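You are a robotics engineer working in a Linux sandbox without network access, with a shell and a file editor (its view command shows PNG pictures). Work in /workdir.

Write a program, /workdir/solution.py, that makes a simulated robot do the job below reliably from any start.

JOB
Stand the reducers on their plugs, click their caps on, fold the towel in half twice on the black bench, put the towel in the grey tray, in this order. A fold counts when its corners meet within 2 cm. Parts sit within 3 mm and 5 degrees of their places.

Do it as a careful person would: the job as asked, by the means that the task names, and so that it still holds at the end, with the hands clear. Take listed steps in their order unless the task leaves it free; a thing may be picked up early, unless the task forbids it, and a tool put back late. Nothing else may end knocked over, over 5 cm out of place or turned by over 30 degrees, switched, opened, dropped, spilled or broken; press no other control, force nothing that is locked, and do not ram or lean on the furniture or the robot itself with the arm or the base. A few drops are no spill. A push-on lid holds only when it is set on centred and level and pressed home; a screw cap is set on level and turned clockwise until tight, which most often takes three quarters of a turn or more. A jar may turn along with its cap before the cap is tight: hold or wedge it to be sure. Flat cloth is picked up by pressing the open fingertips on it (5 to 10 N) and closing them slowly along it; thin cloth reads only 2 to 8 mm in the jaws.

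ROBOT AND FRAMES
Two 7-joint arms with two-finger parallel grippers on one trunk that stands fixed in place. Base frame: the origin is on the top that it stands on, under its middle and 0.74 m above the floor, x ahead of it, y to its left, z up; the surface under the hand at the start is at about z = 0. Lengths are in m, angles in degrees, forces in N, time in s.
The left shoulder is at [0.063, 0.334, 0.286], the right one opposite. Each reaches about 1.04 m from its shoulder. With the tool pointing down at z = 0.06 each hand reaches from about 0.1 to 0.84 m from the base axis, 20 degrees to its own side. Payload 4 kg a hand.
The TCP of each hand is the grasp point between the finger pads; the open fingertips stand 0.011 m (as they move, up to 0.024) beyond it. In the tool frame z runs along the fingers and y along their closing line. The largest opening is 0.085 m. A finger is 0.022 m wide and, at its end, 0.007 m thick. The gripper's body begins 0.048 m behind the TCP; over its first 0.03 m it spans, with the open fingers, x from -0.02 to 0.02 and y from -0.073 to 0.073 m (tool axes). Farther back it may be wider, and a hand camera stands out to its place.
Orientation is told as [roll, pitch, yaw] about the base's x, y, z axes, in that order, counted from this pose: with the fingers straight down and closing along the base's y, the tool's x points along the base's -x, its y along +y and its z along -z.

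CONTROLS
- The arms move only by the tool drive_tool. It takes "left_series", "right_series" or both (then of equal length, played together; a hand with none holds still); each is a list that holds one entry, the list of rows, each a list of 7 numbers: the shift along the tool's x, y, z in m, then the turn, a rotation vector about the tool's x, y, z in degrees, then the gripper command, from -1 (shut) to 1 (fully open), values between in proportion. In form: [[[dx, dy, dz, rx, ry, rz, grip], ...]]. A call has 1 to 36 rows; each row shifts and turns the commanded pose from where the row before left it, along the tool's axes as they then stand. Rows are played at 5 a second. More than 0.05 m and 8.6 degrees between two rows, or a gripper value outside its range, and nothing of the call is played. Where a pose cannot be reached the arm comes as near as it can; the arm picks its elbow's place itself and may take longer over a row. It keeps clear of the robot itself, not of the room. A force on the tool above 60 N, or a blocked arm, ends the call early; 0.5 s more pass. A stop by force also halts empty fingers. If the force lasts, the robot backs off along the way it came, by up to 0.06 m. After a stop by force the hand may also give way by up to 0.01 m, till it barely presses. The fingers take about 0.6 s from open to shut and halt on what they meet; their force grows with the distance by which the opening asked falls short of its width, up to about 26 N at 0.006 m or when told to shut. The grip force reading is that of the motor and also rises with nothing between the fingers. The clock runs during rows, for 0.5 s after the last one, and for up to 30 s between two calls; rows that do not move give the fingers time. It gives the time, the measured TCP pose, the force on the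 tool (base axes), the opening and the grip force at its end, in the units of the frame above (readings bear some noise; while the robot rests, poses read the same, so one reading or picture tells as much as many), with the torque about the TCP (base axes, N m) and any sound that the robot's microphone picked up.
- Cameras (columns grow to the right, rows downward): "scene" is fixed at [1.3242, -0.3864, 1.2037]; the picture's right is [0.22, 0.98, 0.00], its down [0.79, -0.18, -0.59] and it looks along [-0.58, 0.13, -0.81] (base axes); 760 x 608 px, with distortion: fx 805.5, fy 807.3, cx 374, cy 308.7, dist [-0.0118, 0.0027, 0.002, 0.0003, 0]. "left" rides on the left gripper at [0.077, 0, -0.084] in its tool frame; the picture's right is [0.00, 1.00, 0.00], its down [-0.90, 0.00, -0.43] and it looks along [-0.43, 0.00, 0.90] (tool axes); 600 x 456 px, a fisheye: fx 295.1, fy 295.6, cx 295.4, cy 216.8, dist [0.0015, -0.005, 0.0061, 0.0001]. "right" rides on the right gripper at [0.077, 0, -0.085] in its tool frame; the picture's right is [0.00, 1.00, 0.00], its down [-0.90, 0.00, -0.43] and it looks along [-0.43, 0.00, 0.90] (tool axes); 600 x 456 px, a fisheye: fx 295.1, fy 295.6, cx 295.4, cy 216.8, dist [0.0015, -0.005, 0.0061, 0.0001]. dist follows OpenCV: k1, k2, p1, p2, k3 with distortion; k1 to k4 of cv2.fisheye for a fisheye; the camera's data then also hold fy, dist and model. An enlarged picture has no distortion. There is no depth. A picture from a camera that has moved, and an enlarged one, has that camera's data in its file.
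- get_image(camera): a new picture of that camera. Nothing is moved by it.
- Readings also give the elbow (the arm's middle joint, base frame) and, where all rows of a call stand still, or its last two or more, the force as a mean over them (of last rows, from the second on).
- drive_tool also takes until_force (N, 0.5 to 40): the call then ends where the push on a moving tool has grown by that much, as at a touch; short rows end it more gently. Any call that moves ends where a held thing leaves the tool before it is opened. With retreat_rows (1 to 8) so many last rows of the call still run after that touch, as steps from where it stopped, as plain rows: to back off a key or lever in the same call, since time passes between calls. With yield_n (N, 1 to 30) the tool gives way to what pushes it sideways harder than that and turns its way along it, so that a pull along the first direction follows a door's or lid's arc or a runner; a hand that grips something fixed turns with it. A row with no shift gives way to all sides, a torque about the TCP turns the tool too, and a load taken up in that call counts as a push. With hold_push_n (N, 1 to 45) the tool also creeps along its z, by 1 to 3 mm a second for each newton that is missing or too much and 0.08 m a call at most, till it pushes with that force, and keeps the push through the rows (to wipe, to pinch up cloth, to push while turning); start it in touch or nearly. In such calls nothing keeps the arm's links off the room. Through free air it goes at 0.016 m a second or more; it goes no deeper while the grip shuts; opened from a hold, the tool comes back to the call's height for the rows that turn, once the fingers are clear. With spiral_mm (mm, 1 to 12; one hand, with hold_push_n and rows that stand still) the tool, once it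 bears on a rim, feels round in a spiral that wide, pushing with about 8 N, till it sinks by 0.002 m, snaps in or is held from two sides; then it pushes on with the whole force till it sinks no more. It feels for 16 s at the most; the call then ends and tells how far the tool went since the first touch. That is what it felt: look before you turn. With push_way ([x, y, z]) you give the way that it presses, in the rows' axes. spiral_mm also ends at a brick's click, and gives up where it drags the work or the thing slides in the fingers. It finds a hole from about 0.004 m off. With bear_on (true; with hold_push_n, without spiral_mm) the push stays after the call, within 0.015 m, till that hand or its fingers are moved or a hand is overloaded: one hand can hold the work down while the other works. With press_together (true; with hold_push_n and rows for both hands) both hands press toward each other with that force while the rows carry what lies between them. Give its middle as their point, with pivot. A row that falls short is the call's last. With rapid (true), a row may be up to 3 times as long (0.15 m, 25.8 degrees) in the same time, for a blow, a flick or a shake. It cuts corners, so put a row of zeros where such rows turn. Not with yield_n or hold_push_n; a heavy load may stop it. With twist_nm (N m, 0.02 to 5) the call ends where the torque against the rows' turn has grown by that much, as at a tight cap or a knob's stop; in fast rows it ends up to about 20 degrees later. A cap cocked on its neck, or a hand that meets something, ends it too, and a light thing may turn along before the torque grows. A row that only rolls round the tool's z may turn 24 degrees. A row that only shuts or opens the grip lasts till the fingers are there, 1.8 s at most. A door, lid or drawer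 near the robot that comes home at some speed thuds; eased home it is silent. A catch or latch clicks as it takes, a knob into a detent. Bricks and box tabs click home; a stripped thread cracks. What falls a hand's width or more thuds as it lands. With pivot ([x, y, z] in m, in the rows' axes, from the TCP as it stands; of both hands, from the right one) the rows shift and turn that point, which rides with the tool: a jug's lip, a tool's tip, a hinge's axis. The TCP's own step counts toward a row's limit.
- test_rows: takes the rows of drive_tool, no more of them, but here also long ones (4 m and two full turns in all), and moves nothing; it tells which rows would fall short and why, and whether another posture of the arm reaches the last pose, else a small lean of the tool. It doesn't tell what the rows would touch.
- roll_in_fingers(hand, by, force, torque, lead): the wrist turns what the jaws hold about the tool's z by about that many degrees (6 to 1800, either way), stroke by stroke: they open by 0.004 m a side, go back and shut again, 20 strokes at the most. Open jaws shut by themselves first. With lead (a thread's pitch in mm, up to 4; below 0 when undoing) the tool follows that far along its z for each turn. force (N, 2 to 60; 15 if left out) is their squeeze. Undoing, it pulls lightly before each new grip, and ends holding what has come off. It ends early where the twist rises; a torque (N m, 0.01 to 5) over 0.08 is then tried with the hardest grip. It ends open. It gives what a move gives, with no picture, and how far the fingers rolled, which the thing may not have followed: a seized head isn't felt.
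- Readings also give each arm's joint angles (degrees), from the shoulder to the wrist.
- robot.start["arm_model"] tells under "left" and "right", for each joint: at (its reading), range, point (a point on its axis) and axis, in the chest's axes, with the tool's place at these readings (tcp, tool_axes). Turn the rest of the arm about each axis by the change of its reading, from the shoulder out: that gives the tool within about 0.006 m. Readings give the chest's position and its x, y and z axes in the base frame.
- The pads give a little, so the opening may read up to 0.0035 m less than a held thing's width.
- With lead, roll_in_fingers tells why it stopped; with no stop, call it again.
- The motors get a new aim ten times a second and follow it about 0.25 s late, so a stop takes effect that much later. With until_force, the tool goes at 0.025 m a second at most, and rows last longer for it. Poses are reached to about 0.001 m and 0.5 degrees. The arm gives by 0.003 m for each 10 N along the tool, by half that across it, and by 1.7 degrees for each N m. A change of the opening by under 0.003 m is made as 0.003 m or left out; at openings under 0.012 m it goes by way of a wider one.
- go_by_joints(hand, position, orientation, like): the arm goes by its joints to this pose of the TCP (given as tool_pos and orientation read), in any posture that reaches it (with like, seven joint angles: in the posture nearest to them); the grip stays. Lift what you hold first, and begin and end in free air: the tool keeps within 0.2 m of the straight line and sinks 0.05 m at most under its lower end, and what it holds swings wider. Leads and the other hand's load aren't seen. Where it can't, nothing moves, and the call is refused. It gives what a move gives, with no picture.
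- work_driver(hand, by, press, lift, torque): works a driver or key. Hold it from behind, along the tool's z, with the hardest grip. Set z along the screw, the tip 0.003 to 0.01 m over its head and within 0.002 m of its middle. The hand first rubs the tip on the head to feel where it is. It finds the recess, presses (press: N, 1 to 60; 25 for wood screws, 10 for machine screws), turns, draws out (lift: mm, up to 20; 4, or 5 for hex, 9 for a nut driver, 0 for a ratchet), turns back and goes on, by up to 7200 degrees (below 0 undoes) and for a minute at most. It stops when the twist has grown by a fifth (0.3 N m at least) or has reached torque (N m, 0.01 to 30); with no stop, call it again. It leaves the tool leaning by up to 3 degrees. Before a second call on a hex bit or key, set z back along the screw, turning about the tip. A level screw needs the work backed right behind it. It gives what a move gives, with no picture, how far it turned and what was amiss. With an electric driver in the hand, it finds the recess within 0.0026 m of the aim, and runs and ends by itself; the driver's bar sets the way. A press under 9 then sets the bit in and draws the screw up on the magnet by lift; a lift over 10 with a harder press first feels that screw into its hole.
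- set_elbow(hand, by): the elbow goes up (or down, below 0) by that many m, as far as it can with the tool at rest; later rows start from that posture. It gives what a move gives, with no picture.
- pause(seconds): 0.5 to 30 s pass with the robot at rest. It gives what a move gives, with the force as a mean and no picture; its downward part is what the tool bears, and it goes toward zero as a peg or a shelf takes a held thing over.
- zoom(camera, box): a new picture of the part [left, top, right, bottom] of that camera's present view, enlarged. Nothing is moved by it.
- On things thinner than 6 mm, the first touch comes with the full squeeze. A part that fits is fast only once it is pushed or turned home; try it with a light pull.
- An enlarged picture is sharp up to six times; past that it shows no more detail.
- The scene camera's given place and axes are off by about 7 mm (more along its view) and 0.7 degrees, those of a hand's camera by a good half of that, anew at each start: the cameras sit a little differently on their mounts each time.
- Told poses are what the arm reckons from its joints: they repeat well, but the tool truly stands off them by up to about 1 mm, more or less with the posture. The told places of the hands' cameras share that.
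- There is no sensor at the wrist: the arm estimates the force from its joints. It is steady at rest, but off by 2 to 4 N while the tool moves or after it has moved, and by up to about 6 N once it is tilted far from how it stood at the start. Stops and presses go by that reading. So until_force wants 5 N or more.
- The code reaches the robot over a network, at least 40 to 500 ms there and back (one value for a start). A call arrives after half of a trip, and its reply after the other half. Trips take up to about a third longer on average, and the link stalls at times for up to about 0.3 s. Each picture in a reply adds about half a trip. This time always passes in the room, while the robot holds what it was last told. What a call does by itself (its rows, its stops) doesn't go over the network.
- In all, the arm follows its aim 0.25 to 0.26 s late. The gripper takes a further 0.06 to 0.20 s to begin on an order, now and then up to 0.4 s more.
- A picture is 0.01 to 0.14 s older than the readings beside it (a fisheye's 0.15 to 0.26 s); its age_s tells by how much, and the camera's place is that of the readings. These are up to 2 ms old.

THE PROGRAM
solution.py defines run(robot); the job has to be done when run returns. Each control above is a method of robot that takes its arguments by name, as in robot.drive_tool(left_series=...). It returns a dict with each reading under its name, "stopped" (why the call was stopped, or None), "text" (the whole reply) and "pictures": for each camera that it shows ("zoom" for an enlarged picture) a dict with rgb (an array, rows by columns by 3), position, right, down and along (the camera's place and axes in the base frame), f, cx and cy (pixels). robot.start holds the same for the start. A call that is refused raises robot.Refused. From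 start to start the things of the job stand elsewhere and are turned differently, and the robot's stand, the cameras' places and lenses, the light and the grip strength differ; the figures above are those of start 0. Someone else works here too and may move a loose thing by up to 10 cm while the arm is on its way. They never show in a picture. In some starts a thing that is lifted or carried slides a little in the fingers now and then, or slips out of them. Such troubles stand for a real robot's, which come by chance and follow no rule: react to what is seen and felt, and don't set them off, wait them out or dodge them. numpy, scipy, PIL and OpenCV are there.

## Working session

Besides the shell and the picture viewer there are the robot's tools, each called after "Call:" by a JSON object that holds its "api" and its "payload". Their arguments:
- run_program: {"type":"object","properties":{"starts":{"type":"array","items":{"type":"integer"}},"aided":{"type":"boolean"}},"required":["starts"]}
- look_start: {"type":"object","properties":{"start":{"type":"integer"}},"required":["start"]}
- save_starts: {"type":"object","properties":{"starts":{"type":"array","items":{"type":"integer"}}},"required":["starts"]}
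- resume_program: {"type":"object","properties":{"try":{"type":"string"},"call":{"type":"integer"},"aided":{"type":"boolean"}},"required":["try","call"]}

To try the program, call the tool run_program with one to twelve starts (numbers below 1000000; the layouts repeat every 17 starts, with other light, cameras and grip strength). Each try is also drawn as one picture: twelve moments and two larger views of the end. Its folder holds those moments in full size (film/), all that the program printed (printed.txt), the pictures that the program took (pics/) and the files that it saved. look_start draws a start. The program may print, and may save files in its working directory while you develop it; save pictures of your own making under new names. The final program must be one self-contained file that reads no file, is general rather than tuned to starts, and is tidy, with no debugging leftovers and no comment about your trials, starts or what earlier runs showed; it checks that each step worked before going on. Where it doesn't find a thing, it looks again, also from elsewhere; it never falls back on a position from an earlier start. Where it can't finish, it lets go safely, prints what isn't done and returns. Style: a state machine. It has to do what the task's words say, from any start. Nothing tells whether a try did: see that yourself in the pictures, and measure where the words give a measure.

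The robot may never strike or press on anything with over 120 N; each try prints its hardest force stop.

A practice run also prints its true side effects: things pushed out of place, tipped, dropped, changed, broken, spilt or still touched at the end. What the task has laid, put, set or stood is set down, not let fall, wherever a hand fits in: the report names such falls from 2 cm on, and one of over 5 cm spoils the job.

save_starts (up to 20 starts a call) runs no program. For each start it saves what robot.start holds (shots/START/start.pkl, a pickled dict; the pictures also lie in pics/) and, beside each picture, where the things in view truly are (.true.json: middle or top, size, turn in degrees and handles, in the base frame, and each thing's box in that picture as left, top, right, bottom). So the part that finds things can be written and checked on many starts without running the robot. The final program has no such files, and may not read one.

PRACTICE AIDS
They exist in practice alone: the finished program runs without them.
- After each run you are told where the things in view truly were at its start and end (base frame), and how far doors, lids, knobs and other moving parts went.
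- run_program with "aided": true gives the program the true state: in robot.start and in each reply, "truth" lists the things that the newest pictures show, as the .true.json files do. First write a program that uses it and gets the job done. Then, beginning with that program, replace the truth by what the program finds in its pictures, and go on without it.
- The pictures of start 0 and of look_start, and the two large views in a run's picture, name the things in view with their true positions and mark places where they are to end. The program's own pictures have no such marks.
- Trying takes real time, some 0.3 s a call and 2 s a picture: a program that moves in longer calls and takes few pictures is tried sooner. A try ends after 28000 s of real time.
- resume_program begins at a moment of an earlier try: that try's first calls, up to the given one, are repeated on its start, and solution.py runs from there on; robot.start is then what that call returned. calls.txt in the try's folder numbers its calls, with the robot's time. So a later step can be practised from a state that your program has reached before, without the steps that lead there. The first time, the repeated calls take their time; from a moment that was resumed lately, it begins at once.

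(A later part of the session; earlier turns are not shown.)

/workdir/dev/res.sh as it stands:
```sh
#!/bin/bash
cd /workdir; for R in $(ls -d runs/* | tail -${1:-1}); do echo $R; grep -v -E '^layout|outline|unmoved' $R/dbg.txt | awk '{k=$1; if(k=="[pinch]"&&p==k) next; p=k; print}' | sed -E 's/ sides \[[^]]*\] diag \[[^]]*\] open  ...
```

```bash
cd /workdir; mkdir -p /tmp/big; for s in 115 122; do mv runs/093_start$s/dbg.txt /tmp/big/dbg$s.txt; head -c 30000 /tmp/big/dbg$s.txt > runs/093_start$s/dbg_head.txt; done; sed -i '/printed.txt/d; /^    except: pass$/d' dev/summ.py; python3 dev/summ.py 093 | cut -c1-260 | awk '!(/put_down: the|no longer where it was!! >put_down/ && c++>6)' | head -190
```

```text
##### 093_start114
  464 z10,1,23,1 s90,103,133,188 #1 a0.27 >edge >take_heap p2.9 >diagonal #2 a0.65 p2.2 >neighbour #3 a0.53 p2.2
  552 z5,1,1,23 s290,369,277,385 #4 a1.00 [0: 5,2,-6,4 sk-2 st6 bl 4,14,11,9] >smooth
  595 z5,1,1,16 s293,381,286,393 #5 a1.01 [0: 6,3,-2,3 sk-2 st4 bl 3,8,6,6] >fold p2.9/2.5
  642 z6,3,3,1 s294,6,293,9 #6 a0.52 [1: 8,-2,3,5 sk1 st2 bl 9,1,2,-1] >smooth
  666 z6,3,3,1 s294,8,293,9 #7 a0.52 [1: 9,-2,4,6 sk2 st1 bl 9,1,2,-1] >fold p2.9
  744 z1,4,8,5 s6,22,4,14 MAX 22 21 #8 a0.27 [2: -6,9,5,10 sk-8 st4 bl -3,12,5,14] >smooth
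  764 z1,4,8,5 s3,17,5,14 MAX 18 17 #9 a0.27 [2: 5,10,-4,8 sk-7 st4 bl 5,13,-2,12] >stow p2.9
  809 z5,8,13,12 s4,17,5,14 MAX 18 16 #10 a0.26 [2: 7,15,-5,-7 sk6 st2 bl 4,12,5,4] >smooth
  830 z5,8,13,11 s5,17,5,14 MAX 18 16 #11 a0.27 [2: 10,15,-4,-5 sk6 st3 bl 5,12,4,3] >finish
##### 093_start116
  513 z9,1,37,1 s95,94,151,201 #1 a0.26 >edge >take_heap p3.2 >diagonal #2 a0.53 hid p1.5 >neighbour #3 a0.54 p1.5 !!lay_by_neighbour Trouble('the towel has slipped out of the fingers'!! >put_down
  633 z1,7,1,1 s109,181,200,272 #4 a0.43 >edge >take_heap p2.4 >diagonal !!lay_by_diagonal Trouble("the arms don't get where the towel is to g!! >put_down !!put_down Trouble("the arms don't get where the towel is to go") Non!! >put_down !!put_down Trouble("the
##### 093_start117
  437 z9,1,42,1 s83,56,187,196 #1 a0.23 >edge >take_heap !!take_heap Trouble('the towel is no longer where it was') None snap!! >put_down
  448 z9,1,42,1 s83,56,187,196 #2 a0.23 >edge >take_heap p2.5 >diagonal #3 a0.41 p2.5 >neighbour #4 a0.29 p2.5
  554 z1,1,17,3 s104,257,281,246 #5 a0.42 >edge p2.8/2.8
  603 z1,6,15,3 s297,239,288,261 #6 a0.77 >edge p2.0/2.0
  645 z6,10,11,1 s278,326,249,308 #7 a0.94 >edge p3.1/1.7
  690 z11,28,1,2 s278,373,258,319 #8 a0.99 [0: 2,-3,-1,5 sk-13 st21 bl 44,8,4,7] >edge p2.5/2.8
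  741 z9,17,10,3 s289,380,265,329 #9 a0.99 [0: 3,2,0,2 sk-10 st22 bl 37,8,-2,8] >edge p2.0/2.0
  784 z22,18,3,1 s277,384,275,358 #10 a1.01 [0: -2,-1,4,6 sk-7 st3 bl 18,9,4,9] >smooth
  828 z13,14,3,1 s289,391,275,369 #11 a1.02 [0: 3,3,4,4 sk-2 st1 bl 17,5,-1,7] >edge p2.0/2.0
  867 z10,26,9,19 s263,350,277,370 #12 a0.93 >edge p2.0/2.0
  919 z1,1,22,20 s293,375,266,384 #13 a1.01 [0: -7,6,5,0 sk-4 st3 bl 11,5,5,9] >smooth
  962 z1,1,10,17 s294,390,286,389 #14 a1.02 [0: -1,5,5,3 sk1 st4 bl 3,4,5,2] >fold p2.8/2.5
 1009 z1,3,12,19 s295,12,288,22 #15 a0.51 [1: 10,-3,4,4 sk1 st2 bl 5,4,3,0] >smooth
 1032 z1,3,10,17 s295,9,288,21 #16 a0.51 [1: 10,-3,4,4 sk1 st2 bl 6,4,4,0] >fold p2.5
 1109 z4,1,1,17 s29,187,24,171 #17 a0.35 >unfold p2.5 >diagonal #18 a0.59 hid p2.0 >neighbour #19 a0.51 p2.0
 1219 z1,12,1,42 s275,379,47,214 #20 a0.42 >edge p2.0/0.0 p2.5 !!lay_by_edge Trouble("the arms don't get where the towel is to go")!! >put_down
 1289 z1,1,1,5 s193,118,59,306 #21 a0.27 >edge >take_heap p3.1 >diagonal #22 a0.55 hid p2.0 >neighbour #23 a0.53 p2.0
 1384 z1,10,1,2 s287,380,274,374 #24 a0.99 [0: -2,2,-1,0 sk8 st10 bl 25,7,4,10] >smooth
 1427 z1,10,1,11 s290,381,282,383 #25 a1.00 [0: 3,1,-2,1 sk8 st3 bl 13,6,2,8] >edge p2.5/2.0
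 1465 z10,13,1,2 s280,381,281,374 #26 a1.00 [0: 0,-2,2,2 sk1 st5 bl 19,5,7,8] >smooth
 1509 z1,11,1,6 s289,383,284,382 #27 a1.01 [0: 3,1,0,3 sk1 st4 bl 14,7,2,8] >edge p2.5/2.0
 1546 z5,19,6,13 s272,334,288,384 #28 a0.95 >edge p2.0/2.0
 1594 z4,1,3,17 s289,389,269,381 #29 a1.00 [0: 5,-4,-6,6 sk-8 st4 bl 6,15,6,9] >smooth
 1638 z3,1,4,16 s290,391,279,387 #30 a1.01 [0: 6,-0,-2,4 sk-6 st2 bl 6,9,5,6] >fold p2.5/2.5
 1679 z2,6,9,17 s293,5,285,17 #31 a0.51 [1: 6,-1,2,2 sk6 st3 bl 9,5,3,-4] >smooth
 1702 z2,6,9,16 s293,5,284,17 #32 a0.51 [1: 6,-1,2,3 sk5 st3 bl 10,5,3,-3] >fold p3.6
 1778 z6,1,1,18 s6,9,22,15 MAX 22 14 #33 a0.26 [2: -5,2,1,3 sk-4 st3 bl 0,1,3,8] >smooth
 1797 z6,1,1,17 s6,9,21,14 MAX 21 13 #34 a0.26 [2: 1,2,-5,2 sk-4 st2 bl 3,8,-0,1] >stow p0.0 p3.6
 1858 z9,5,5,24 s11,8,27,17 MAX 27 19 #35 a0.26 [2: 10,6,4,-10 sk-12 st4 bl 2,12,5,19] >smooth
 1875 z9,5,5,22 s11,8,26,16 MAX 26 20 #36 a0.26 [2: 11,7,3,-11 sk-9 st4 bl 3,14,3,20] >finish
##### 093_start118
 !!fetch Trouble('the large reducer is no longer where it was') None!! !!fit Trouble('the small reducer has slipped out') stopped in row 8 (!!
  460 z2,1,25,1 s87,65,154,191 #1 a0.24 >edge >take_heap p2.9 >diagonal #2 a0.52 p2.3 >neighbour #3 a0.51 p2.0
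  545 z1,1,5,1 s193,345,294,372 #4 a0.86 >edge >take_heap p2.9 >diagonal #5 a0.72 p2.9 >neighbour #6 a0.58 p2.3
  638 z1,11,1,1 s284,375,285,387 #7 a1.00 [0: 0,-1,1,3 sk10 st4 bl 14,2,8,12] >smooth
  679 z1,9,1,2 s292,387,289,392 #8 a1.01 [0: 2,-1,2,4 sk10 st4 bl 10,2,2,5] >fold p2.3/2.3
  719 z12,11,3,6 s294,9,290,7 #9 a0.51 [1: 7,-0,1,2 sk-5 st2 bl 1,6,1,-2] >smooth
  742 z10,10,2,5 s295,9,293,6 #10 a0.51 [1: 7,0,1,0 sk-2 st2 bl 2,6,1,-1] >fold p4.8
  836 z15,1,4,10 s17,4,8,7 MAX 17 10 #11 a0.26 [2: -1,2,-1,2 sk1 st1 bl 1,1,2,0] >smooth
  854 z13,1,4,8 s16,4,6,6 MAX 16 10 #12 a0.26 [2: -2,3,-0,2 sk1 st1 bl 2,0,-0,1] >stow p4.0
  894 z18,5,9,15 s14,5,7,4 MAX 14 6 #13 a0.26 [2: -0,5,-1,-3 sk2 st2 bl 4,6,6,6] >smooth
  910 z17,5,8,13 s13,4,6,4 MAX 13 5 #14 a0.26 [2: 2,6,1,-3 sk2 st2 bl 4,3,4,7] >stow p5.2
  943 z17,5,8,14 s13,4,7,4 MAX 13 7 #15 a0.25 [2: -3,7,2,-6 sk-0 st2 bl 24,6,8,7] >smooth
  954 z17,5,8,14 s13,4,7,4 MAX 13 7 #16 a0.26 [2: -7,8,6,-4 sk-4 st3 bl 22,3,6,8] >stow p0.0 p5.6
 1003 z18,5,8,14 s14,5,7,5 MAX 14 7 #17 a0.22 [2: -25,9,-3,-22 sk-7 st8 bl 16,6,6,11] >unfold p3.2 >diagonal #18 a0.45 p0.0 p2.3 >neighbour #19 a0.56 p2.9
 1120 z29,30,3,1 s183,374,147,369 #20 a0.54 >edge p2.3/1.6
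 1159 z17,1,3,1 s272,383,284,368 #21 a0.99 [0: 2,7,-3,-5 sk6 st8 bl 24,8,16,2] >smooth
 1200 z2,9,4,1 s290,389,281,379 #22 a1.01 [0: 0,5,3,-0 sk4 st4 bl 7,6,21,3] >edge p1.6/2.9 !!lay_by_edge Trouble('the towel has slipped out of the fingers') sto!! >put_down
 1264 z8,10,4,9 s196,193,154,155 #23 a0.40 >take_heap p0.0 p5.6 >diagonal #24 a0.05 p2.0 >neighbour #25 a0.06 p2.0
 1374 z13,32,1,1 s277,375,128,321 #26 a0.66 >edge p4.4/2.0
 1428 z22,35,1,26 s235,301,106,371 #27 a0.63 >edge >take_heap p2.9 >diagonal #28 a0.46 p2.0 >neighbour #29 a0.60 p23.7 !!lay_by_neighbour Trouble('the towel has slipped out of the fingers'!! >put_down
 1546 z20,8,7,5 s214,172,99,259 #30 a0.32 >edge >take_heap p0.4 p1.6 >diagonal #31 a0.48 p18.5 !!lay_by_diagonal Trouble('the towel has slipped out of the fingers')!! >put_down
 1630 z19,8,1,1 s236,180,146,210 #32 a0.37 >edge >take_heap p0.0 p2.0 >diagonal #33 a0.52 p2.9 >neighbour #34 a0.55 p2.9
 1746
##### 093_start119
 !!fit Trouble('the small reducer has slipped out') stopped in row 5 (!! !!fit Trouble('the yellow cap has slipped out') stopped in row 12 (ri!!
  465 z10,1,23,1 s90,103,133,188 #1 a0.28 >edge >take_heap p2.9 >diagonal #2 a0.49 hid p2.9 >neighbour #3 a0.75 hid p1.6
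  552 z13,1,3,13 s97,348,283,368 #4 a0.56 >edge p1.9/1.9
  600 z1,14,10,16 s286,376,278,389 #5 a0.99 [0: 2,2,-5,-3 sk6 st4 bl 3,10,7,-0] >smooth
  640 z1,10,7,15 s289,382,283,391 #6 a1.00 [0: 3,2,-3,-3 sk8 st4 bl 4,7,5,-0] >fold p2.9/2.4
  689 z1,1,7,16 s295,8,288,19 #7 a0.51 [1: 6,-0,1,-0 sk1 st4 bl 3,5,3,-3] >smooth
  711 z1,1,7,16 s296,8,287,21 #8 a0.51 [1: 1,-0,7,-1 sk1 st4 bl 2,-3,3,6] >fold p3.6
  799 z2,3,1,20 s7,42,33,32 MAX 48 48 #9 a0.28 [2: -9,-3,19,26 sk-5 st11 bl 2,-2,2,21] >unfold p3.2 >diagonal #10 a0.61 hid p1.6 >neighbour #11 a0.56 p1.6 !!lay_by_neighbour Trouble('the towel has slipped out of the fingers'!! >put_down
  913 z1,4,1,2 s142,288,72,163 #12 a0.30 >edge >take_heap p2.4 >diagonal #13 a0.45 p2.4 >neighbour #14 a0.46 p1.9
  999 z1,1,5,1 s225,385,282,361 #15 a0.95 >edge p0.0/3.2 p1.6
 1053 z1,12,13,1 s290,386,284,368 #16 a1.01 [0: 0,-0,4,6 sk-8 st10 bl 8,21,-1,4] >smooth
 1095 z1,10,5,1 s292,391,295,388 #17 a1.02 [0: 2,1,4,5 sk-9 st2 bl 5,8,1,3] >fold p2.4/2.4
 1135 z5,1,7,5 s292,6,296,4 #18 a0.51 [1: 3,-1,5,0 sk4 st2 bl 6,2,3,0] >smooth
 1159 z5,1,6,5 s292,5,296,4 #19 a0.51 [1: 2,-1,5,1 sk4 st2 bl 5,1,4,0] >fold p3.2
 1224 z7,5,1,8 s4,12,19,4 MAX 19 18 #20 a0.26 [2: -4,1,1,3 sk1 st1 bl 0,1,3,5] >smooth
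 1242 z7,5,1,8 s4,12,20,5 MAX 20 18 #21 a0.26 [2: 0,3,-4,2 sk1 st2 bl 3,5,0,0] >stow p0.0 p3.2
 1297 z11,8,5,12 s7,11,18,5 MAX 18 17 #22 a0.25 [2: 18,7,-9,-15 sk19 st4 bl 8,9,12,15] >smooth
 1317 z11,8,5,11 s7,11,18,6 MAX 18 17 #23 a0.25 [2: -11,-11,18,9 sk20 st4 bl 10,14,8,8] >stow p4.3
 1352 z11,8,5,12 s6,10,18,6 MAX 18 17 #24 a0.24 [2: 18,7,-18,-4 sk17 st11 bl 26,10,8,19] >smooth
 1363 z10,8,5,11 s6,10,18,7 MAX 18 17 #25 a0.23 >unfold p2.9 >diagonal #26 a0.66 hid p1.9 >neighbour #27 a0.58 p1.9
 1458 z2,11,7,4 s280,379,282,375 #28 a1.00 [0: 4,5,-6,2 sk-2 st9 bl 11,16,8,8] >smooth
 1500 z2,9,8,3 s287,388,287,386 #29 a1.01 [0: 5,5,0,2 sk-9 st5 bl 3,12,6,4] >edge p1.9/1.6
 1539 z1,9,23,8 s290,377,271,386 #30 a1.01 [0: 1,-1,1,5 sk-3 st6 bl 5,12,5,4] >smooth
 1582 z1,9,9,8 s290,390,286,390 #31 a1.02 [0: 4,4,1,3 sk-4 st3 bl 4,7,4,5] >fold p2.4/2.4
 1628 z6,1,13,8 s292,12,286,4 #32 a0.51 [1: 4,-2,2,4 sk5 st3 bl 1,-1,5,4] >smooth
 1651 z5,1,12,8 s294,11,288,5 #33 a0.51 [1: 5,-2,2,5 sk5 st3 bl 1,-1,4,3] >fold p3.6
 1741 z6,3,1,12 s6,29,23,23 MAX 35 34 #34 a0.28 [2: -9,-6,19,21 sk2 st7 bl 3,0,4,19] >unfold p3.2 >diagonal #35 a0.53 hid p1.9 >neighbour #36 a0.57 p1.6
 1846
##### 093_start120
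 !!choose Trouble("the right hand doesn't get to its place") None!! !!regain Trouble("the right hand doesn't get to its place") None!! !!regain Trouble("the right hand doesn't get to its place") None thud!! !!search Trouble("the right hand doesn't get to its p
  523 z1,1,31,1 s97,67,180,190 #1 a0.24 >edge >take_heap p2.1 >diagonal #2 a0.44 hid p2.9 >neighbour !!lay_by_neighbour Trouble("the left hand doesn't get to its place")!! >put_down
  590 z1,2,17,1 s236,372,285,368 #3 a0.90 >edge p2.9/2.1
  637 z7,4,2,9 s288,398,277,354 #4 a0.96 [0: -20,-1,5,-12 sk10 st13 bl 5,17,8,4] >smooth
  681 z4,3,2,1 s292,398,279,366 #5 a0.98 [0: -2,4,3,-18 sk-8 st18 bl 4,23,5,2] >edge p2.3/2.3
  722 z5,10,2,10 s279,384,287,379 #6 a1.00 [0: -2,3,3,-1 sk1 st7 bl 6,10,4,12] >smooth
  766 z3,11,2,7 s284,386,291,386 #7 a1.01 [0: -1,2,2,2 sk4 st2 bl 4,5,4,7] >fold p2.3/2.3
  815 z6,1,12,9 s295,12,289,7 #8 a0.52 [1: 1,3,5,4 sk3 st4 bl -1,-2,6,2] >smooth
  839 z5,1,10,9 s294,10,289,7 #9 a0.52 [1: 0,2,5,4 sk2 st4 bl -1,-3,5,2] >fold !!fold Trouble('the towel is no longer where it was') None!! >put_down
  854 z5,1,10,9 s294,10,289,7 #10 a0.52 [1: -0,2,6,4 sk1 st5 bl -1,-2,5,2] >fold !!fold Trouble('the towel is no longer where it was') None!! >put_down
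  876 z5,1,10,9 s294,10,289,7 #11 a0.52 [1: 0,3,5,4 sk2 st4 bl -1,-3,5,2] >fold !!fold Trouble('the towel is no longer where it was') None!! >put_down
  899 z5,1,10,9 s294,10,289,7 #12 a0.52 [1: 1,3,5,4 sk2 st4 bl -1,-2,5,2] >fold !!fold Trouble('the towel is no longer where it was') None!! >put_down
  921 z5,1,10,9 s294,10,289,7 #13 a0.52 [1: 1,2,5,4 sk2 st5 bl -1,-3,5,2] >fold !!fold Trouble('the towel is no longer where it was') None!! >put_down
  944 z5,1,10,9 s294,10,289,7 #14 a0.52 [1: 0,3,5,4 sk2 st4 bl -1,-3,5,2] >fold !!fold Trouble('the towel is no longer where it was') None!! >put_down
  966 z5,1,10,9 s294,10,289,7 #15 a0.52 [1: 0,2,5,4 sk2 st5 bl -1,-3,5,2] >fold !!fold Trouble('the towel is no longer where it was') None!! >put_down
  988 z5,1,10,9 s294,10,289,7 #16 a0.52 [1: 0,2,5,4 sk2 st4 bl -1,-2,5,2] >fold !!fold Trouble('the towel is no longer where it was') None!! >put_down
 1011 z5,1,10,9 s294,10,289,7 #17 a0.52 [1: 0,2,5,4 sk1 st5 bl -1,-2,5,2] >fold !!fold Trouble('the towel is no longer where it was') None!! >put_down
 1033 z5,1,10,9 s294,10,289,7 #18 a0.52 [1: 0,3,6,4 sk2 st4 bl -1,-3,5,2] >fold !!fold Trouble('the towel is no longer where it was') None!! >put_down
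 1055 z5,1,10,9 s294,10,289,7 #19 a0.52 [1: 0,2,5,4 sk1 st5 bl -1,-2,5,2] >fold !!fold Trouble('the towel is no longer where it was') None!! >put_down
 1078 z5,1,10,9 s294,10,289,7 #20 a0.52 [1: 1,3,5,4 sk2 st4 bl -1,-2,5,2] >fold !!fold Trouble('the towel is no longer where it was') None!! >put_down
 1100 z5,1,10,9 s294,10,289,7 #21 a0.52 [1: 0,2,5,4 sk2 st5 bl -1,-3,5,2] >fold !!fold Trouble('the towel is no longer where it was') None!! >put_down
 1123 z5,1,10,9 s294,10,289,7 #22 a0.52 [1: 1,3,5,4 sk2 st5 bl -1,-2,5,2] >fold !!fold Trouble('the towel is no longer where it was') None!! >put_down
 1145 z5,1,10,9 s294,10,289,7 #23 a0.52 [1: 1,2,5,4 sk2 st4 bl -1,-2,5,2] >fold !!fold Trouble('the towel is no longer where it was') None!! >put_down
 1168 z5,1,10,9 s294,10,289,7 #24 a0.52 [1: 0,2,5,4 sk2 st5 bl -1,-3,5,2] >fold !!fold Trouble('the towel is no longer where it was') None!! >put_down
 1190 z5,1,10,9 s294,10,289,7 #25 a0.52 [1: 0,3,5,4 sk3 st4 bl -1,-3,6,2] >fold !!fold Trouble('the towel is no longer where it was') None!! >put_down
 1213 z5,1,10,9 s294,10,289,7 #26 a0.52 [1: 1,2,5,4 sk2 st5 bl -1,-2,5,2] >fold !!fold Trouble('the towel is no longer where it was') None!! >put_down
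 1235 z5,1,10,9 s294,10,289,7 #27 a0.52 [1: 0,2,5,4 sk2 st5 bl -1,-2,5,2] >fold !!fold Trouble('the towel is no longer where it was') None!! >put_down
 1258 z5,1,10,9 s294,10,289,7 #28 a0.52 [1: 0,2,6,4 sk1 st4 bl -1,-2,5,2] >fold !!fold Trouble('the towel is no longer where it was') None!! >give_up
##### 093_start121
 !!stand_up Trouble('the load has left the fingers') stopped in row 10!! !!search Trouble("the right hand doesn't get to its place") None!!
  376 z4,1,32,1 s81,101,129,206 #1 a0.26 >edge >take_heap p3.2 >diagonal #2 a0.47 hid p2.0 >neighbour #3 a0.45 hid p0.0 p0.0 p0.0 !!lay_by_neighbour Trouble('the fingers get no hold of the towel') No!! >put_down
  509 z1,1,1,1 s221,326,260,256 #4 a0.42 >edge >take_heap p2.0 >diagonal #5 a0.50 hid p2.4 >neighbour #6 a0.56 p1.6
  632 z1,1,1,1 s253,370,282,375 #7 a0.92 >edge p2.4/1.6
  681 z1,1,1,1 s278,306,257,361 #8 a0.91 [0: -15,-4,-18,-16 sk25 st14 bl 12,14,12,30] >smooth
  742 z1,1,1,1 s278,353,284,364 #9 a0.94 [0: -15,-20,-9,2 sk4 st21 bl 11,6,4,12] >edge p2.0/2.4
  787 z1,3,39,4 s190,357,244,382 #10 a0.87 >edge p0.0/2.4 p2.0
  861 z1,13,9,1 s266,344,281,373 #11 a0.94 >edge p2.8/1.6
  922 z2,10,20,2 s261,329,282,371 #12 a0.91 >edge >take_heap p0.0 p0.4 p2.8 >diagonal #13 a0.51 hid p2.4 >neighbour #14 a0.59 >diagonal #15 a0.46 p1.6 >neighbour #16 a0.54 p2.0
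 1142 z7,11,10,1 s278,382,248,377 #17 a0.96 [0: -6,6,-9,-13 sk4 st14 bl 16,11,5,15] >edge p2.4/0.0 p1.6
 1220 z5,12,25,1 s284,367,221,383 #18 a0.94 >edge p1.6/2.4
 1275 z14,8,3,16 s271,309,281,375 #19 a0.90 >edge p1.2/2.4 p2.0
 1361 z27,15,4,16 s276,310,282,358 #20 a0.90 >edge p2.0/2.8
 1425 z1,3,3,16 s231,352,275,377 #21 a0.98 [0: 3,-7,-1,5 sk-1 st27 bl 9,6,41,9] >edge p1.6/2.4 !!lay_by_edge Trouble('the towel has slipped out of the fingers') sto!! >put_down
 1500 z12,1,1,16 s96,183,118,263 #22 a0.32 >take_heap p2.8 >diagonal #23 a0.42 hid p2.4 >neighbour #24 a0.59 hid p0.0 p1.6
 1630 z13,13,17,14 s284,167,256,306 #25 a0.75 >edge >take_heap p2.0 >diagonal #26 a0.54 hid p2.4 >neighbour #27 a0.57 p2.8
 1768
##### 093_start123
  465 z8,1,39,4 s98,111,144,206 #1 a0.23 >edge >take_heap p4.0 >diagonal #2 a0.42 hid p2.3 >neighbour #3 a0.45 hid p2.3
  575 z1,1,2,1 s224,271,69,328 #4 a0.47 >edge >take_heap p0.0 p2.0 >diagonal #5 a0.45 hid p1.6 >neighbour #6 a0.51 p2.3
  702 z28,1,14,1 s237,349,292,385 #7 a1.00 [0: 10,7,-10,-1 sk-20 st13 bl 2,9,35,1] >smooth
  747 z5,2,8,1 s237,320,294,362 #8 a0.92 >edge p2.3/2.0
  797 z9,1,6,1 s254,356,286,361 #9 a0.98 [0: -16,0,4,1 sk-6 st8 bl 11,2,34,2] >smooth
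  843 z4,1,6,1 s251,345,292,386 #10 a1.01 [0: 1,4,4,2 sk-6 st13 bl 7,5,37,1] >edge p2.9/2.0
  894 z8,2,54,11 s264,256,252,331 #11 a0.81 >edge >take_heap p2.9 >diagonal #12 a0.48 hid p2.0 >neighbour #13 a0.38 p2.3
 1004 z1,1,2,1 s294,279,253,383 #14 a0.90 >edge >take_heap p1.6 >diagonal #15 a0.52 p2.0 >neighbour #16 a0.57 p2.0
 1104 z31,11,2,4 s221,345,272,184 #17 a0.38 >edge >take_heap p1.6 >diagonal #18 a0.79 hid p2.0 >neighbour #19 a0.58 p1.6
 1215 z23,1,4,13 s216,206,233,337 #20 a0.39 >edge >take_heap p2.9 >diagonal #21 a0.43 hid p8.1 >neighbour #22 a0.55 p2.0
 1346 z1,4,2,14 s132,105,185,336 #23 a0.56 >edge >take_heap p2.3 >diagonal !!lay_by_diagonal Trouble("the arms don't get where the towel is to g!! >put_down
 1405 z8,12,15,13 s71,124,166,73 #24 a0.23 >edge >take_heap !!take_heap Trouble('the towel is no longer where it was') None snap!! >put_down
 1421 z8,12,15,13 s71,124,166,73 #25 a0.24 >edge >take_heap p2.3 >diagonal #26 a0.36 p2.9 >neighbour #27 a0.45 hid >diagonal #28 a0.43 hid p2.3 >neighbour #29 a0.52 p5.2
 1597 z14,7,16,1 s75,289,171,247 #30 a0.40 >edge >take_heap p2.3 >diagonal #31 a0.38 hid p2.3 >neighbour #32 a0.47 p2.9 !!lay_by_neighbour Trouble("the arms don't get where the towel is to!! >put_down
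 1734
##### 093_start124
  532 z8,1,39,2 s93,94,129,181 #1 a0.27 >edge >take_heap p2.6 >diagonal #2 a0.56 hid p0.3 p3.2 >neighbour #3 a0.62 p3.8
  669 z1,13,3,3 s282,345,124,313 #4 a0.60 >edge p1.6/2.6
  718 z1,12,1,1 s279,380,290,385 #5 a1.01 [0: 2,3,2,3 sk6 st4 bl 17,5,6,11] >smooth
  766 z1,12,1,1 s284,387,290,390 #6 a1.02 [0: 4,2,2,6 sk8 st2 bl 10,4,6,8] >fold p2.6/2.6
  833 z4,1,4,7 s293,9,293,5 #7 a0.51 [1: 3,-1,4,5 sk-1 st2 bl 5,2,1,-1] >smooth
  860 z4,1,3,6 s294,8,294,5 #8 a0.51 [1: 3,0,4,4 sk-0 st2 bl 6,2,2,-1] >fold p3.8
  955 z1,1,5,1 s6,37,8,24 MAX 37 37 #9 a0.28 [2: 8,25,-5,-2 sk-15 st7 bl 7,23,4,1] >unfold p2.6 >diagonal #10 a0.55 hid p1.6 >neighbour #11 a0.51 p1.3 p1.9
 1091 z10,10,1,13 s251,267,270,371 #12 a0.54 >edge >take_heap p1.6 >diagonal #13 a0.56 hid p1.9 >neighbour #14 a0.52 p1.9
 1200 z1,12,1,13 s289,239,196,376 #15 a0.53 >edge p1.6/1.9
 1253 z10,12,1,1 s281,386,291,380 #16 a1.02 [0: 3,7,6,0 sk4 st4 bl 10,5,12,5] >smooth
 1302 z2,10,1,1 s287,390,291,383 #17 a1.03 [0: 3,4,5,6 sk5 st1 bl 7,4,10,8] >fold p2.6/2.6
 1355 z1,1,1,1 s291,11,290,3 #18 a0.52 [1: 3,1,4,6 sk-6 st2 bl 5,10,-0,1] >smooth
 1382 z1,1,1,1 s292,11,293,4 #19 a0.52 [1: 3,2,4,5 sk-4 st2 bl 6,8,0,0] >fold p2.9
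 1448 z1,1,5,2 s9,23,9,21 MAX 29 29 #20 a0.27 [2: -1,1,4,13 sk-4 st3 bl 7,2,4,17] >smooth
 1470 z1,1,4,2 s9,23,9,20 MAX 29 29 #21 a0.27 [2: -1,-0,4,14 sk-4 st2 bl 7,1,3,16] >stow p3.2
 1523 z12,11,19,13 s7,22,6,14 MAX 22 21 #22 a0.27 [2: -2,-7,6,14 sk-3 st3 bl 4,6,2,13] >smooth
 1538 z12,11,19,13 s7,22,6,14 MAX 22 21 #23 a0.27 [2: -3,-6,11,15 sk-1 st3 bl 3,2,2,12] >stow p3.8
 1585 z6,6,10,7 s7,20,4,14 MAX 21 21 #24 a0.17 >unfold p0.3 p4.5 >diagonal !!lay_by_diagonal Trouble("the left hand doesn't get to its place") N!! >put_down
 1687
##### 093_start125
 !!fetch Trouble('the yellow cap is no longer where it was') None snap!!
  454 z10,1,23,1 s90,103,133,187 #1 a0.28 >edge >take_heap p2.4 >diagonal #2 a0.57 hid p2.0 >neighbour #3 a0.55 p1.5
  549 z5,1,11,13 s283,364,282,386 #4 a1.00 [0: 4,2,-2,-1 sk2 st3 bl 2,14,3,14] >smooth
  585 z5,1,8,17 s289,379,274,382 #5 a1.02 [0: 5,3,4,1 sk-0 st21 bl 2,20,5,12] >edge p4.8/1.5
  633 z10,1,3,9 s284,388,282,379 #6 a1.00 [0: -3,4,4,0 sk-0 st5 bl 5,16,6,9] >smooth
  677 z8,1,3,11 s292,393,287,382 #7 a1.02 [0: 0,3,5,3 sk-0 st2 bl 2,11,5,5] >fold p2.8/2.4
  729 z1,7,11,13 s292,5,285,17 #8 a0.51 [1: 5,0,3,2 sk-0 st3 bl 6,4,2,-2] >smooth
  753 z1,7,10,10 s292,4,287,13 #9 a0.51 [1: 5,0,4,2 sk0 st3 bl 6,4,2,-2] >fold p3.6
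  816 z3,1,1,14 s6,5,18,14 MAX 18 13 #10 a0.26 [2: 5,2,-8,2 sk10 st6 bl 4,9,2,0] >smooth
```

```bash
cd /workdir; for s in 118 119 124 125 114; do echo "### $s"; grep -E "^tray|== stow|  stow|drawn|STATE" runs/093_start$s/dbg.txt | awk '/STATE/{match($0,/.tray.: [^]]*]/); print substr($0,RSTART,RLENGTH); next} /== stow/{on=1} /^tray/{print} on&&/stow|drawn/{print; if(++c%4==0) on=0}' | cut -c1-200 | head -14; done; echo; grep -E "^== |thud|stuck" runs/093_start125/dbg.txt | sed -n '/== study/,$p' | tr '\n' ' ' | cut -c1-900; echo; for s in 123 125; do grep -n -i thud runs/093_start$s/calls.txt | head -3 | cut -c1-250; done; grep -m4 unmoved <(tac runs/093_start120/dbg.txt); ls runs/093_start125/film; sed -n '300,302p' runs/093_start125/calls.txt | cut -c1-300
```

```text
### 118
tray [0.218 0.137 61.5] 0.700
'tray': [0.2185, 0.13699999999999996, 61.5]
== stow 859 (1367)
tray [0.218 0.137 61.5] 0.698
  stow [11.4 13.7 15.1] left [0.525 -0.173 0.026 178.9 0.000 0.000] [0.413 0.050 0.015 57.9] [0.127 0.110 0.016 106.5]
  drawn [0.415 0.050 0.041 58.1 0.300 0.100] miss [1.3 -0.231 1.6] 3.6
  drawn [0.129 0.109 0.041 106.0 -6.8 -0.199] miss [0.728 1.7 1.2] 3.6
== stow 917 (1480)
tray [0.218 0.138 61.5] 0.705
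  stow [103.8 107.4 110.7] right [0.117 0.105 0.026 278.5 0.000 0.000] [0.214 0.252 0.050 202.9] [0.127 0.112 0.016 286.5]
  drawn [0.213 0.253 0.074 203.0 0.300 0.400] miss [-0.271 0.588 0.101] 4.8
  drawn [0.128 0.112 0.042 286.3 -0.200 -0.000] miss [0.311 0.201 2.4] 4.4
== stow 960 (1569)
tray [0.218 0.137 61.5] 0.671
### 119
tray [0.154 0.121 49.5] 0.684
'tray': [0.1545, 0.12100000000000005, 49.5]
== stow 1247 (2158)
tray [0.153 0.121 49.5] 0.690
  stow [21.8 22.2 40.9] left [0.490 -0.137 0.026 178.3 0.000 0.000] [0.362 0.040 0.015 78.7] [0.146 0.216 0.016 4.5]
  drawn [0.362 0.041 0.040 78.9 0.000 0.100] miss [-0.094 0.833 0.840] 3.2
  drawn [0.151 0.208 0.040 4.4 11.5 -20.0] miss [0.464 0.443 2.1] 3.2
== stow 1322 (2301)
tray [0.154 0.121 49.5] 0.667
  stow [248.1 256.2 261.3] right [0.140 0.230 0.027 203.6 -8.0 0.000] [0.186 0.225 0.050 184.9] [0.060 0.114 0.016 274.5]
  drawn [0.186 0.225 0.073 184.7 0.200 -0.200] miss [0.074 0.077 -0.500] 4.3
  drawn [0.060 0.113 0.041 274.6 0.000 0.000] miss [0.407 -0.746 1.4] 4.3
### 124
tray [0.179 0.144 40.5] 0.674
'tray': [0.17850000000000002, 0.14399999999999996, 40.5]
== stow 1477 (2363)
tray [0.177 0.142 40.5] 0.670
  stow [20.0 20.8 43.5] left [0.475 -0.233 0.026 173.5 0.000 0.000] [0.375 -0.015 0.015 59.7] [0.184 0.237 0.016 -4.5]
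  drawn [0.375 -0.016 0.040 59.7 -0.200 -0.100] miss [0.019 -0.748 0.900] 2.9
  drawn [0.193 0.232 0.039 -4.4 17.0 -12.1] miss [1.5 -0.243 0.674] 2.9
== stow 1546 (2504)
tray [0.177 0.142 40.5] 0.671
  stow [108.1 127.6 156.1] left [0.190 0.254 0.029 192.2 -28.0 0.000] [0.230 0.238 0.050 172.2] [0.082 0.150 0.016 265.5]
  drawn [0.235 0.236 0.074 172.4 -10.7 4.5] miss [0.413 0.022 0.191] 3.8
  drawn [0.082 0.144 0.040 265.3 14.5 2.9] miss [-0.608 -0.090 1.1] 3.5
### 125
tray [0.300 0.037 13.5] 0.704
'tray': [0.29950000000000004, 0.03699999999999998, 13.5]
== stow 839 (1209)
tray [0.060 0.150 86.2] 0.170
tray [0.467 0.525 3.0] 0.178
tray [0.498 0.279 -1.5] 0.143
== stow 859 (1235)
tray [0.435 0.526 87.0] 0.132
tray [0.466 0.525 3.0] 0.190
tray [0.506 0.281 0.750] 0.148
== stow 878 (1261)
tray [0.467 0.527 87.0] 0.125
tray [0.142 0.505 90.0] 0.138
tray [0.498 0.278 88.5] 0.138
### 114
tray [0.235 0.138 29.2] 0.672
'tray': [0.23450000000000001, 0.13849999999999996, 29.25]
== stow 769 (1140)
tray [0.235 0.138 29.2] 0.668
  stow [18.7 21.7 30.1] left [0.512 -0.155 0.026 179.2 0.000 0.000] [0.395 0.061 0.050 61.4] [0.143 0.164 0.016 74.2]
  drawn [0.396 0.061 0.075 61.5 0.200 -0.300] miss [0.212 -0.161 1.6] 2.9
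  drawn [0.146 0.160 0.039 74.0 -11.1 -9.5] miss [0.627 1.2 -0.032] 2.9

== study 454 (495) == lay_by_edge 458 (500) == take_heap 458 (500) == lay_by_diagonal 475 (524) == lay_by_neighbour 513 (621) == study 549 (705) == smooth 558 (713) == study 585 (743) == lay_by_edge 588 (748) == study 633 (848) == smooth 641 (856) == study 677 (896) == fold 683 (902) == study 729 (999) == smooth 737 (1007) == study 753 (1031) == fold 756 (1035) == study 816 (1174) == smooth 825 (1187) == study 834 (1199) == stow 839 (1209) TROUBLE stow Trouble("the tray isn't seen") None                               thud, thud  == put_down 851 (1225) == study 851 (1225) == stow 859 (1235) TROUBLE stow Trouble("the tray isn't seen") None                               thud, thud  == put_down 870 (1250) == study 870 (1250) == stow 878 (1261) TROUBLE stow Trouble("the tray isn't seen") None                               thud, thud  == put_down 917 (1292) == study 917 (1292) == stow 927 (130

  unmoved? right 0.587 -5.8 93
  unmoved? right 0.596 -6.0 93
  unmoved? right 0.360 -5.9 93
  unmoved? right 0.511 -6.1 93
00_0s.png
01_975s.png
02_1122s.png
03_1254s.png
04_1307s.png
05_1360s.png
06_1428s.png
07_1480s.png
08_1503s.png
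09_1541s.png
10_1557s.png
11_1594s.png
300 435.5 s drive_tool
301 437.1 s drive_tool
302 438.3 s drive_tool
```

View /workdir/runs/093_start125/film.png

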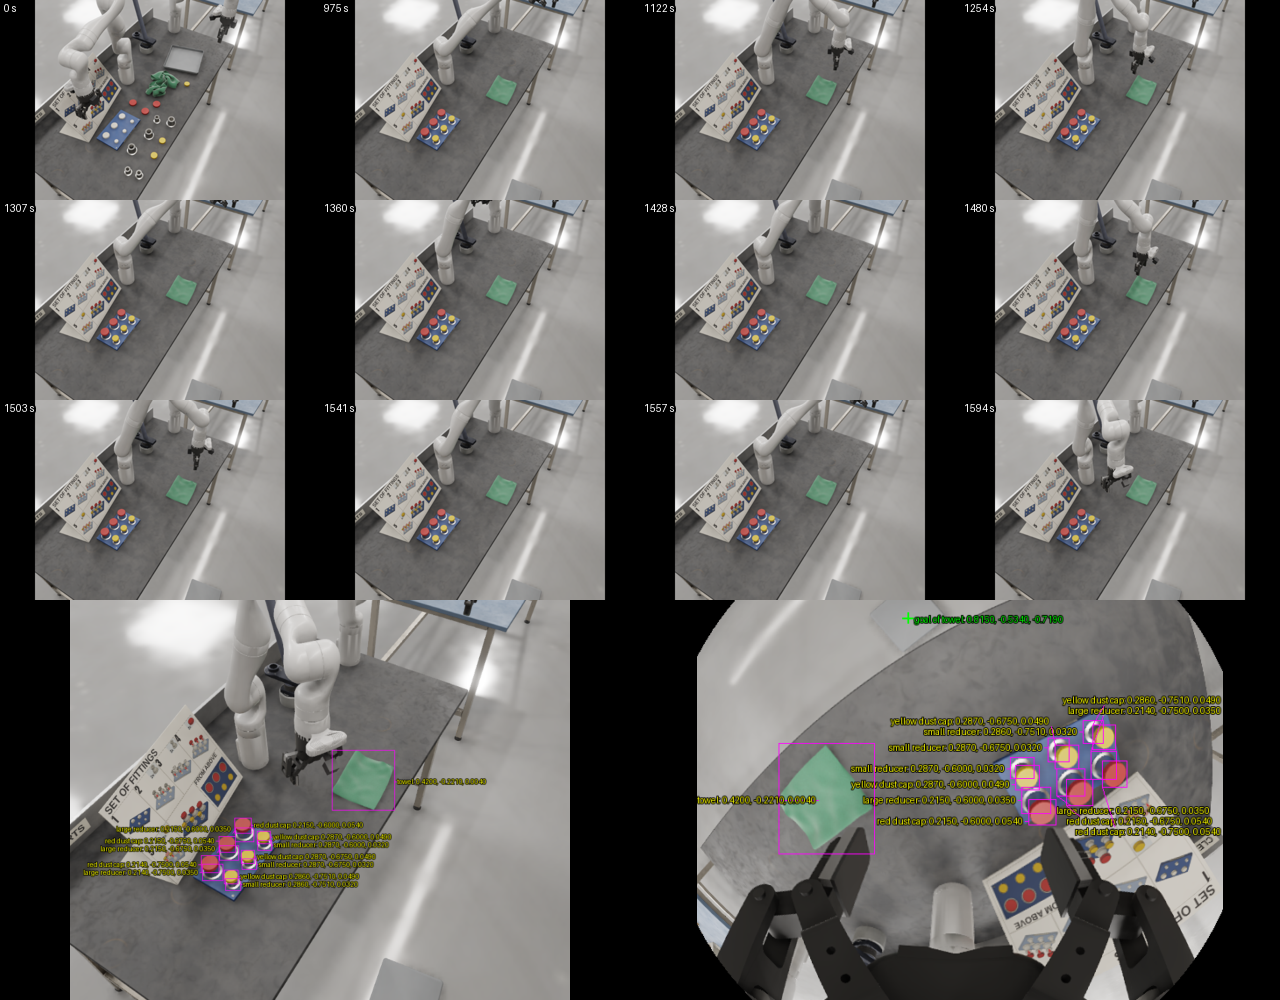

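```bash
cd /workdir; cat dev/tile.py; python3 dev/tile.py 4 420 runs/093_start118/outline_13.png runs/093_start118/outline_15.png runs/093_start119/outline_22.png runs/093_start124/outline_22.png runs/093_start114/outline_10.png runs/093_start117/outline_35.png runs/093_start120/outline_09.png runs/093_start125/outline_10.png; cat dev/src/22_bench.py; grep -n "TRAY" dev/src/20_things.py
```

```text
import sys
from PIL import Image, ImageDraw
def tile(files,out,cols=3,w=500):
    ims=[Image.open(f).convert('RGB') for f in files]
    ims=[i.resize((w,int(i.height*w/i.width)),Image.LANCZOS) for i in ims]
    h=max(i.height for i in ims); rows=(len(ims)+cols-1)//cols
    W=Image.new('RGB',(cols*w,rows*h))
    for k,i in enumerate(ims):
        W.paste(i,((k%cols)*w,(k//cols)*h)); ImageDraw.Draw(W).text(((k%cols)*w+3,(k//cols)*h+2),files[k].split('/')[-1][:-4],fill=(255,255,0))
    W.save(out)
if __name__=='__main__':
    tile(sys.argv[3:],'/workdir/view/t.png',int(sys.argv[1]),int(sys.argv[2]))


# ---------------------------------------------------------------- the bench and the tray

BENCH_DEPTH = 0.68
TRAY_HALF = 0.1215
TRAY_RIM = 0.025
SQUARE = np.array([[-1, -1], [1, -1], [1, 1], [-1, 1]])


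def grey_slopes(view, plan, z):
    """The slopes of the brightness along the plan's axes, cut off at 1, where the picture is neither hidden nor coloured."""
    coloured = np.max([view.colours[name] for name in ("green", "blue", "red", "yellow")], 0) > 0.13
    usable = cv2.erode(np.uint8((view.clear > 0) & ~coloured), np.ones((5, 5), np.uint8))
    image, usable = plan.lay(view, z, cv2.GaussianBlur(view.colours["bright"], (0, 0), 0.7), usable)
    slopes = np.stack([cv2.Sobel(image, cv2.CV_32F, dx, dy, scale=0.125) for dx, dy in ((0, 1), (1, 0))], -1)
    return slopes * ((usable > 0.99) / (norm(slopes) + 8 * plan.step))[..., None]


def find_tray(view):
    """[x, y, yaw] of the square tray, and the share of its rim along which the picture has an edge."""
    def best_of(plan, yaws):
        slopes = grey_slopes(view, plan, TRAY_RIM)
        reach = int(1.45 * TRAY_HALF / plan.step)
        offsets = grid(*[np.arange(-reach, reach + 1.0)] * 2) * plan.step
        found = []
        for yaw in yaws:
            sides = []
            for out in heading([yaw, yaw + 90]):
                edge = np.float32(np.abs(slopes @ out) - np.abs(slopes @ across(out)))
                for sign in (-1, 1):
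                    side = np.exp(-0.5 * ((offsets @ out - sign * TRAY_HALF) / (0.002 + 0.3 * plan.step)) ** 2) * (np.abs(offsets @ across(out)) < 0.105)
                    sides.append(cv2.filter2D(edge, -1, side / side.sum(), borderType=cv2.BORDER_CONSTANT))
            score = np.mean(np.sqrt(np.maximum(sides, 0.0)), 0) ** 2
            cell = np.unravel_index(score.argmax(), score.shape)
            found.append((float(score[cell]), np.r_[plan.place(cell), yaw]))
        return max(found, key=lambda pair: pair[0])

    _, tray = best_of(Plan((-0.15, -0.45), (0.75, 0.55), 0.004), np.arange(0.0, 90.0, 3.0))
    score, tray = best_of(Plan.around(tray, 0.19, 0.0015), tray[2] + np.arange(-3.0, 3.1, 0.75))
    return tray, score


def find_brink(view, plate):
    """[x, y, yaw] of the bench's front edge beside the plate, with the bench to the left of yaw, and how well it fits."""
    plan = Plan.around(view.place, 0.5, 0.002)
    slopes = grey_slopes(view, plan, 0.0)
    along = np.arange(-0.3, 0.3, 0.01)[:, None] * [1, 0]
    abreast = in_frame(plate, view.place)[0]
    tries = grid(np.arange(0.1, 0.5, 0.001), np.arange(-12.0, 12.1, 0.25)).reshape(-1, 2)
    lines = np.c_[on_bench(plate, np.c_[np.full(len(tries), abreast), tries[:, 0]]), plate[2] + 180 + tries[:, 1]]
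    rise = np.float32(slopes @ across(heading(plate[2])))
    scores = plan.read(np.maximum(rise, 0.0), on_bench(lines[:, None], along)).mean(1)
    return lines[scores.argmax()], float(scores.max())
```

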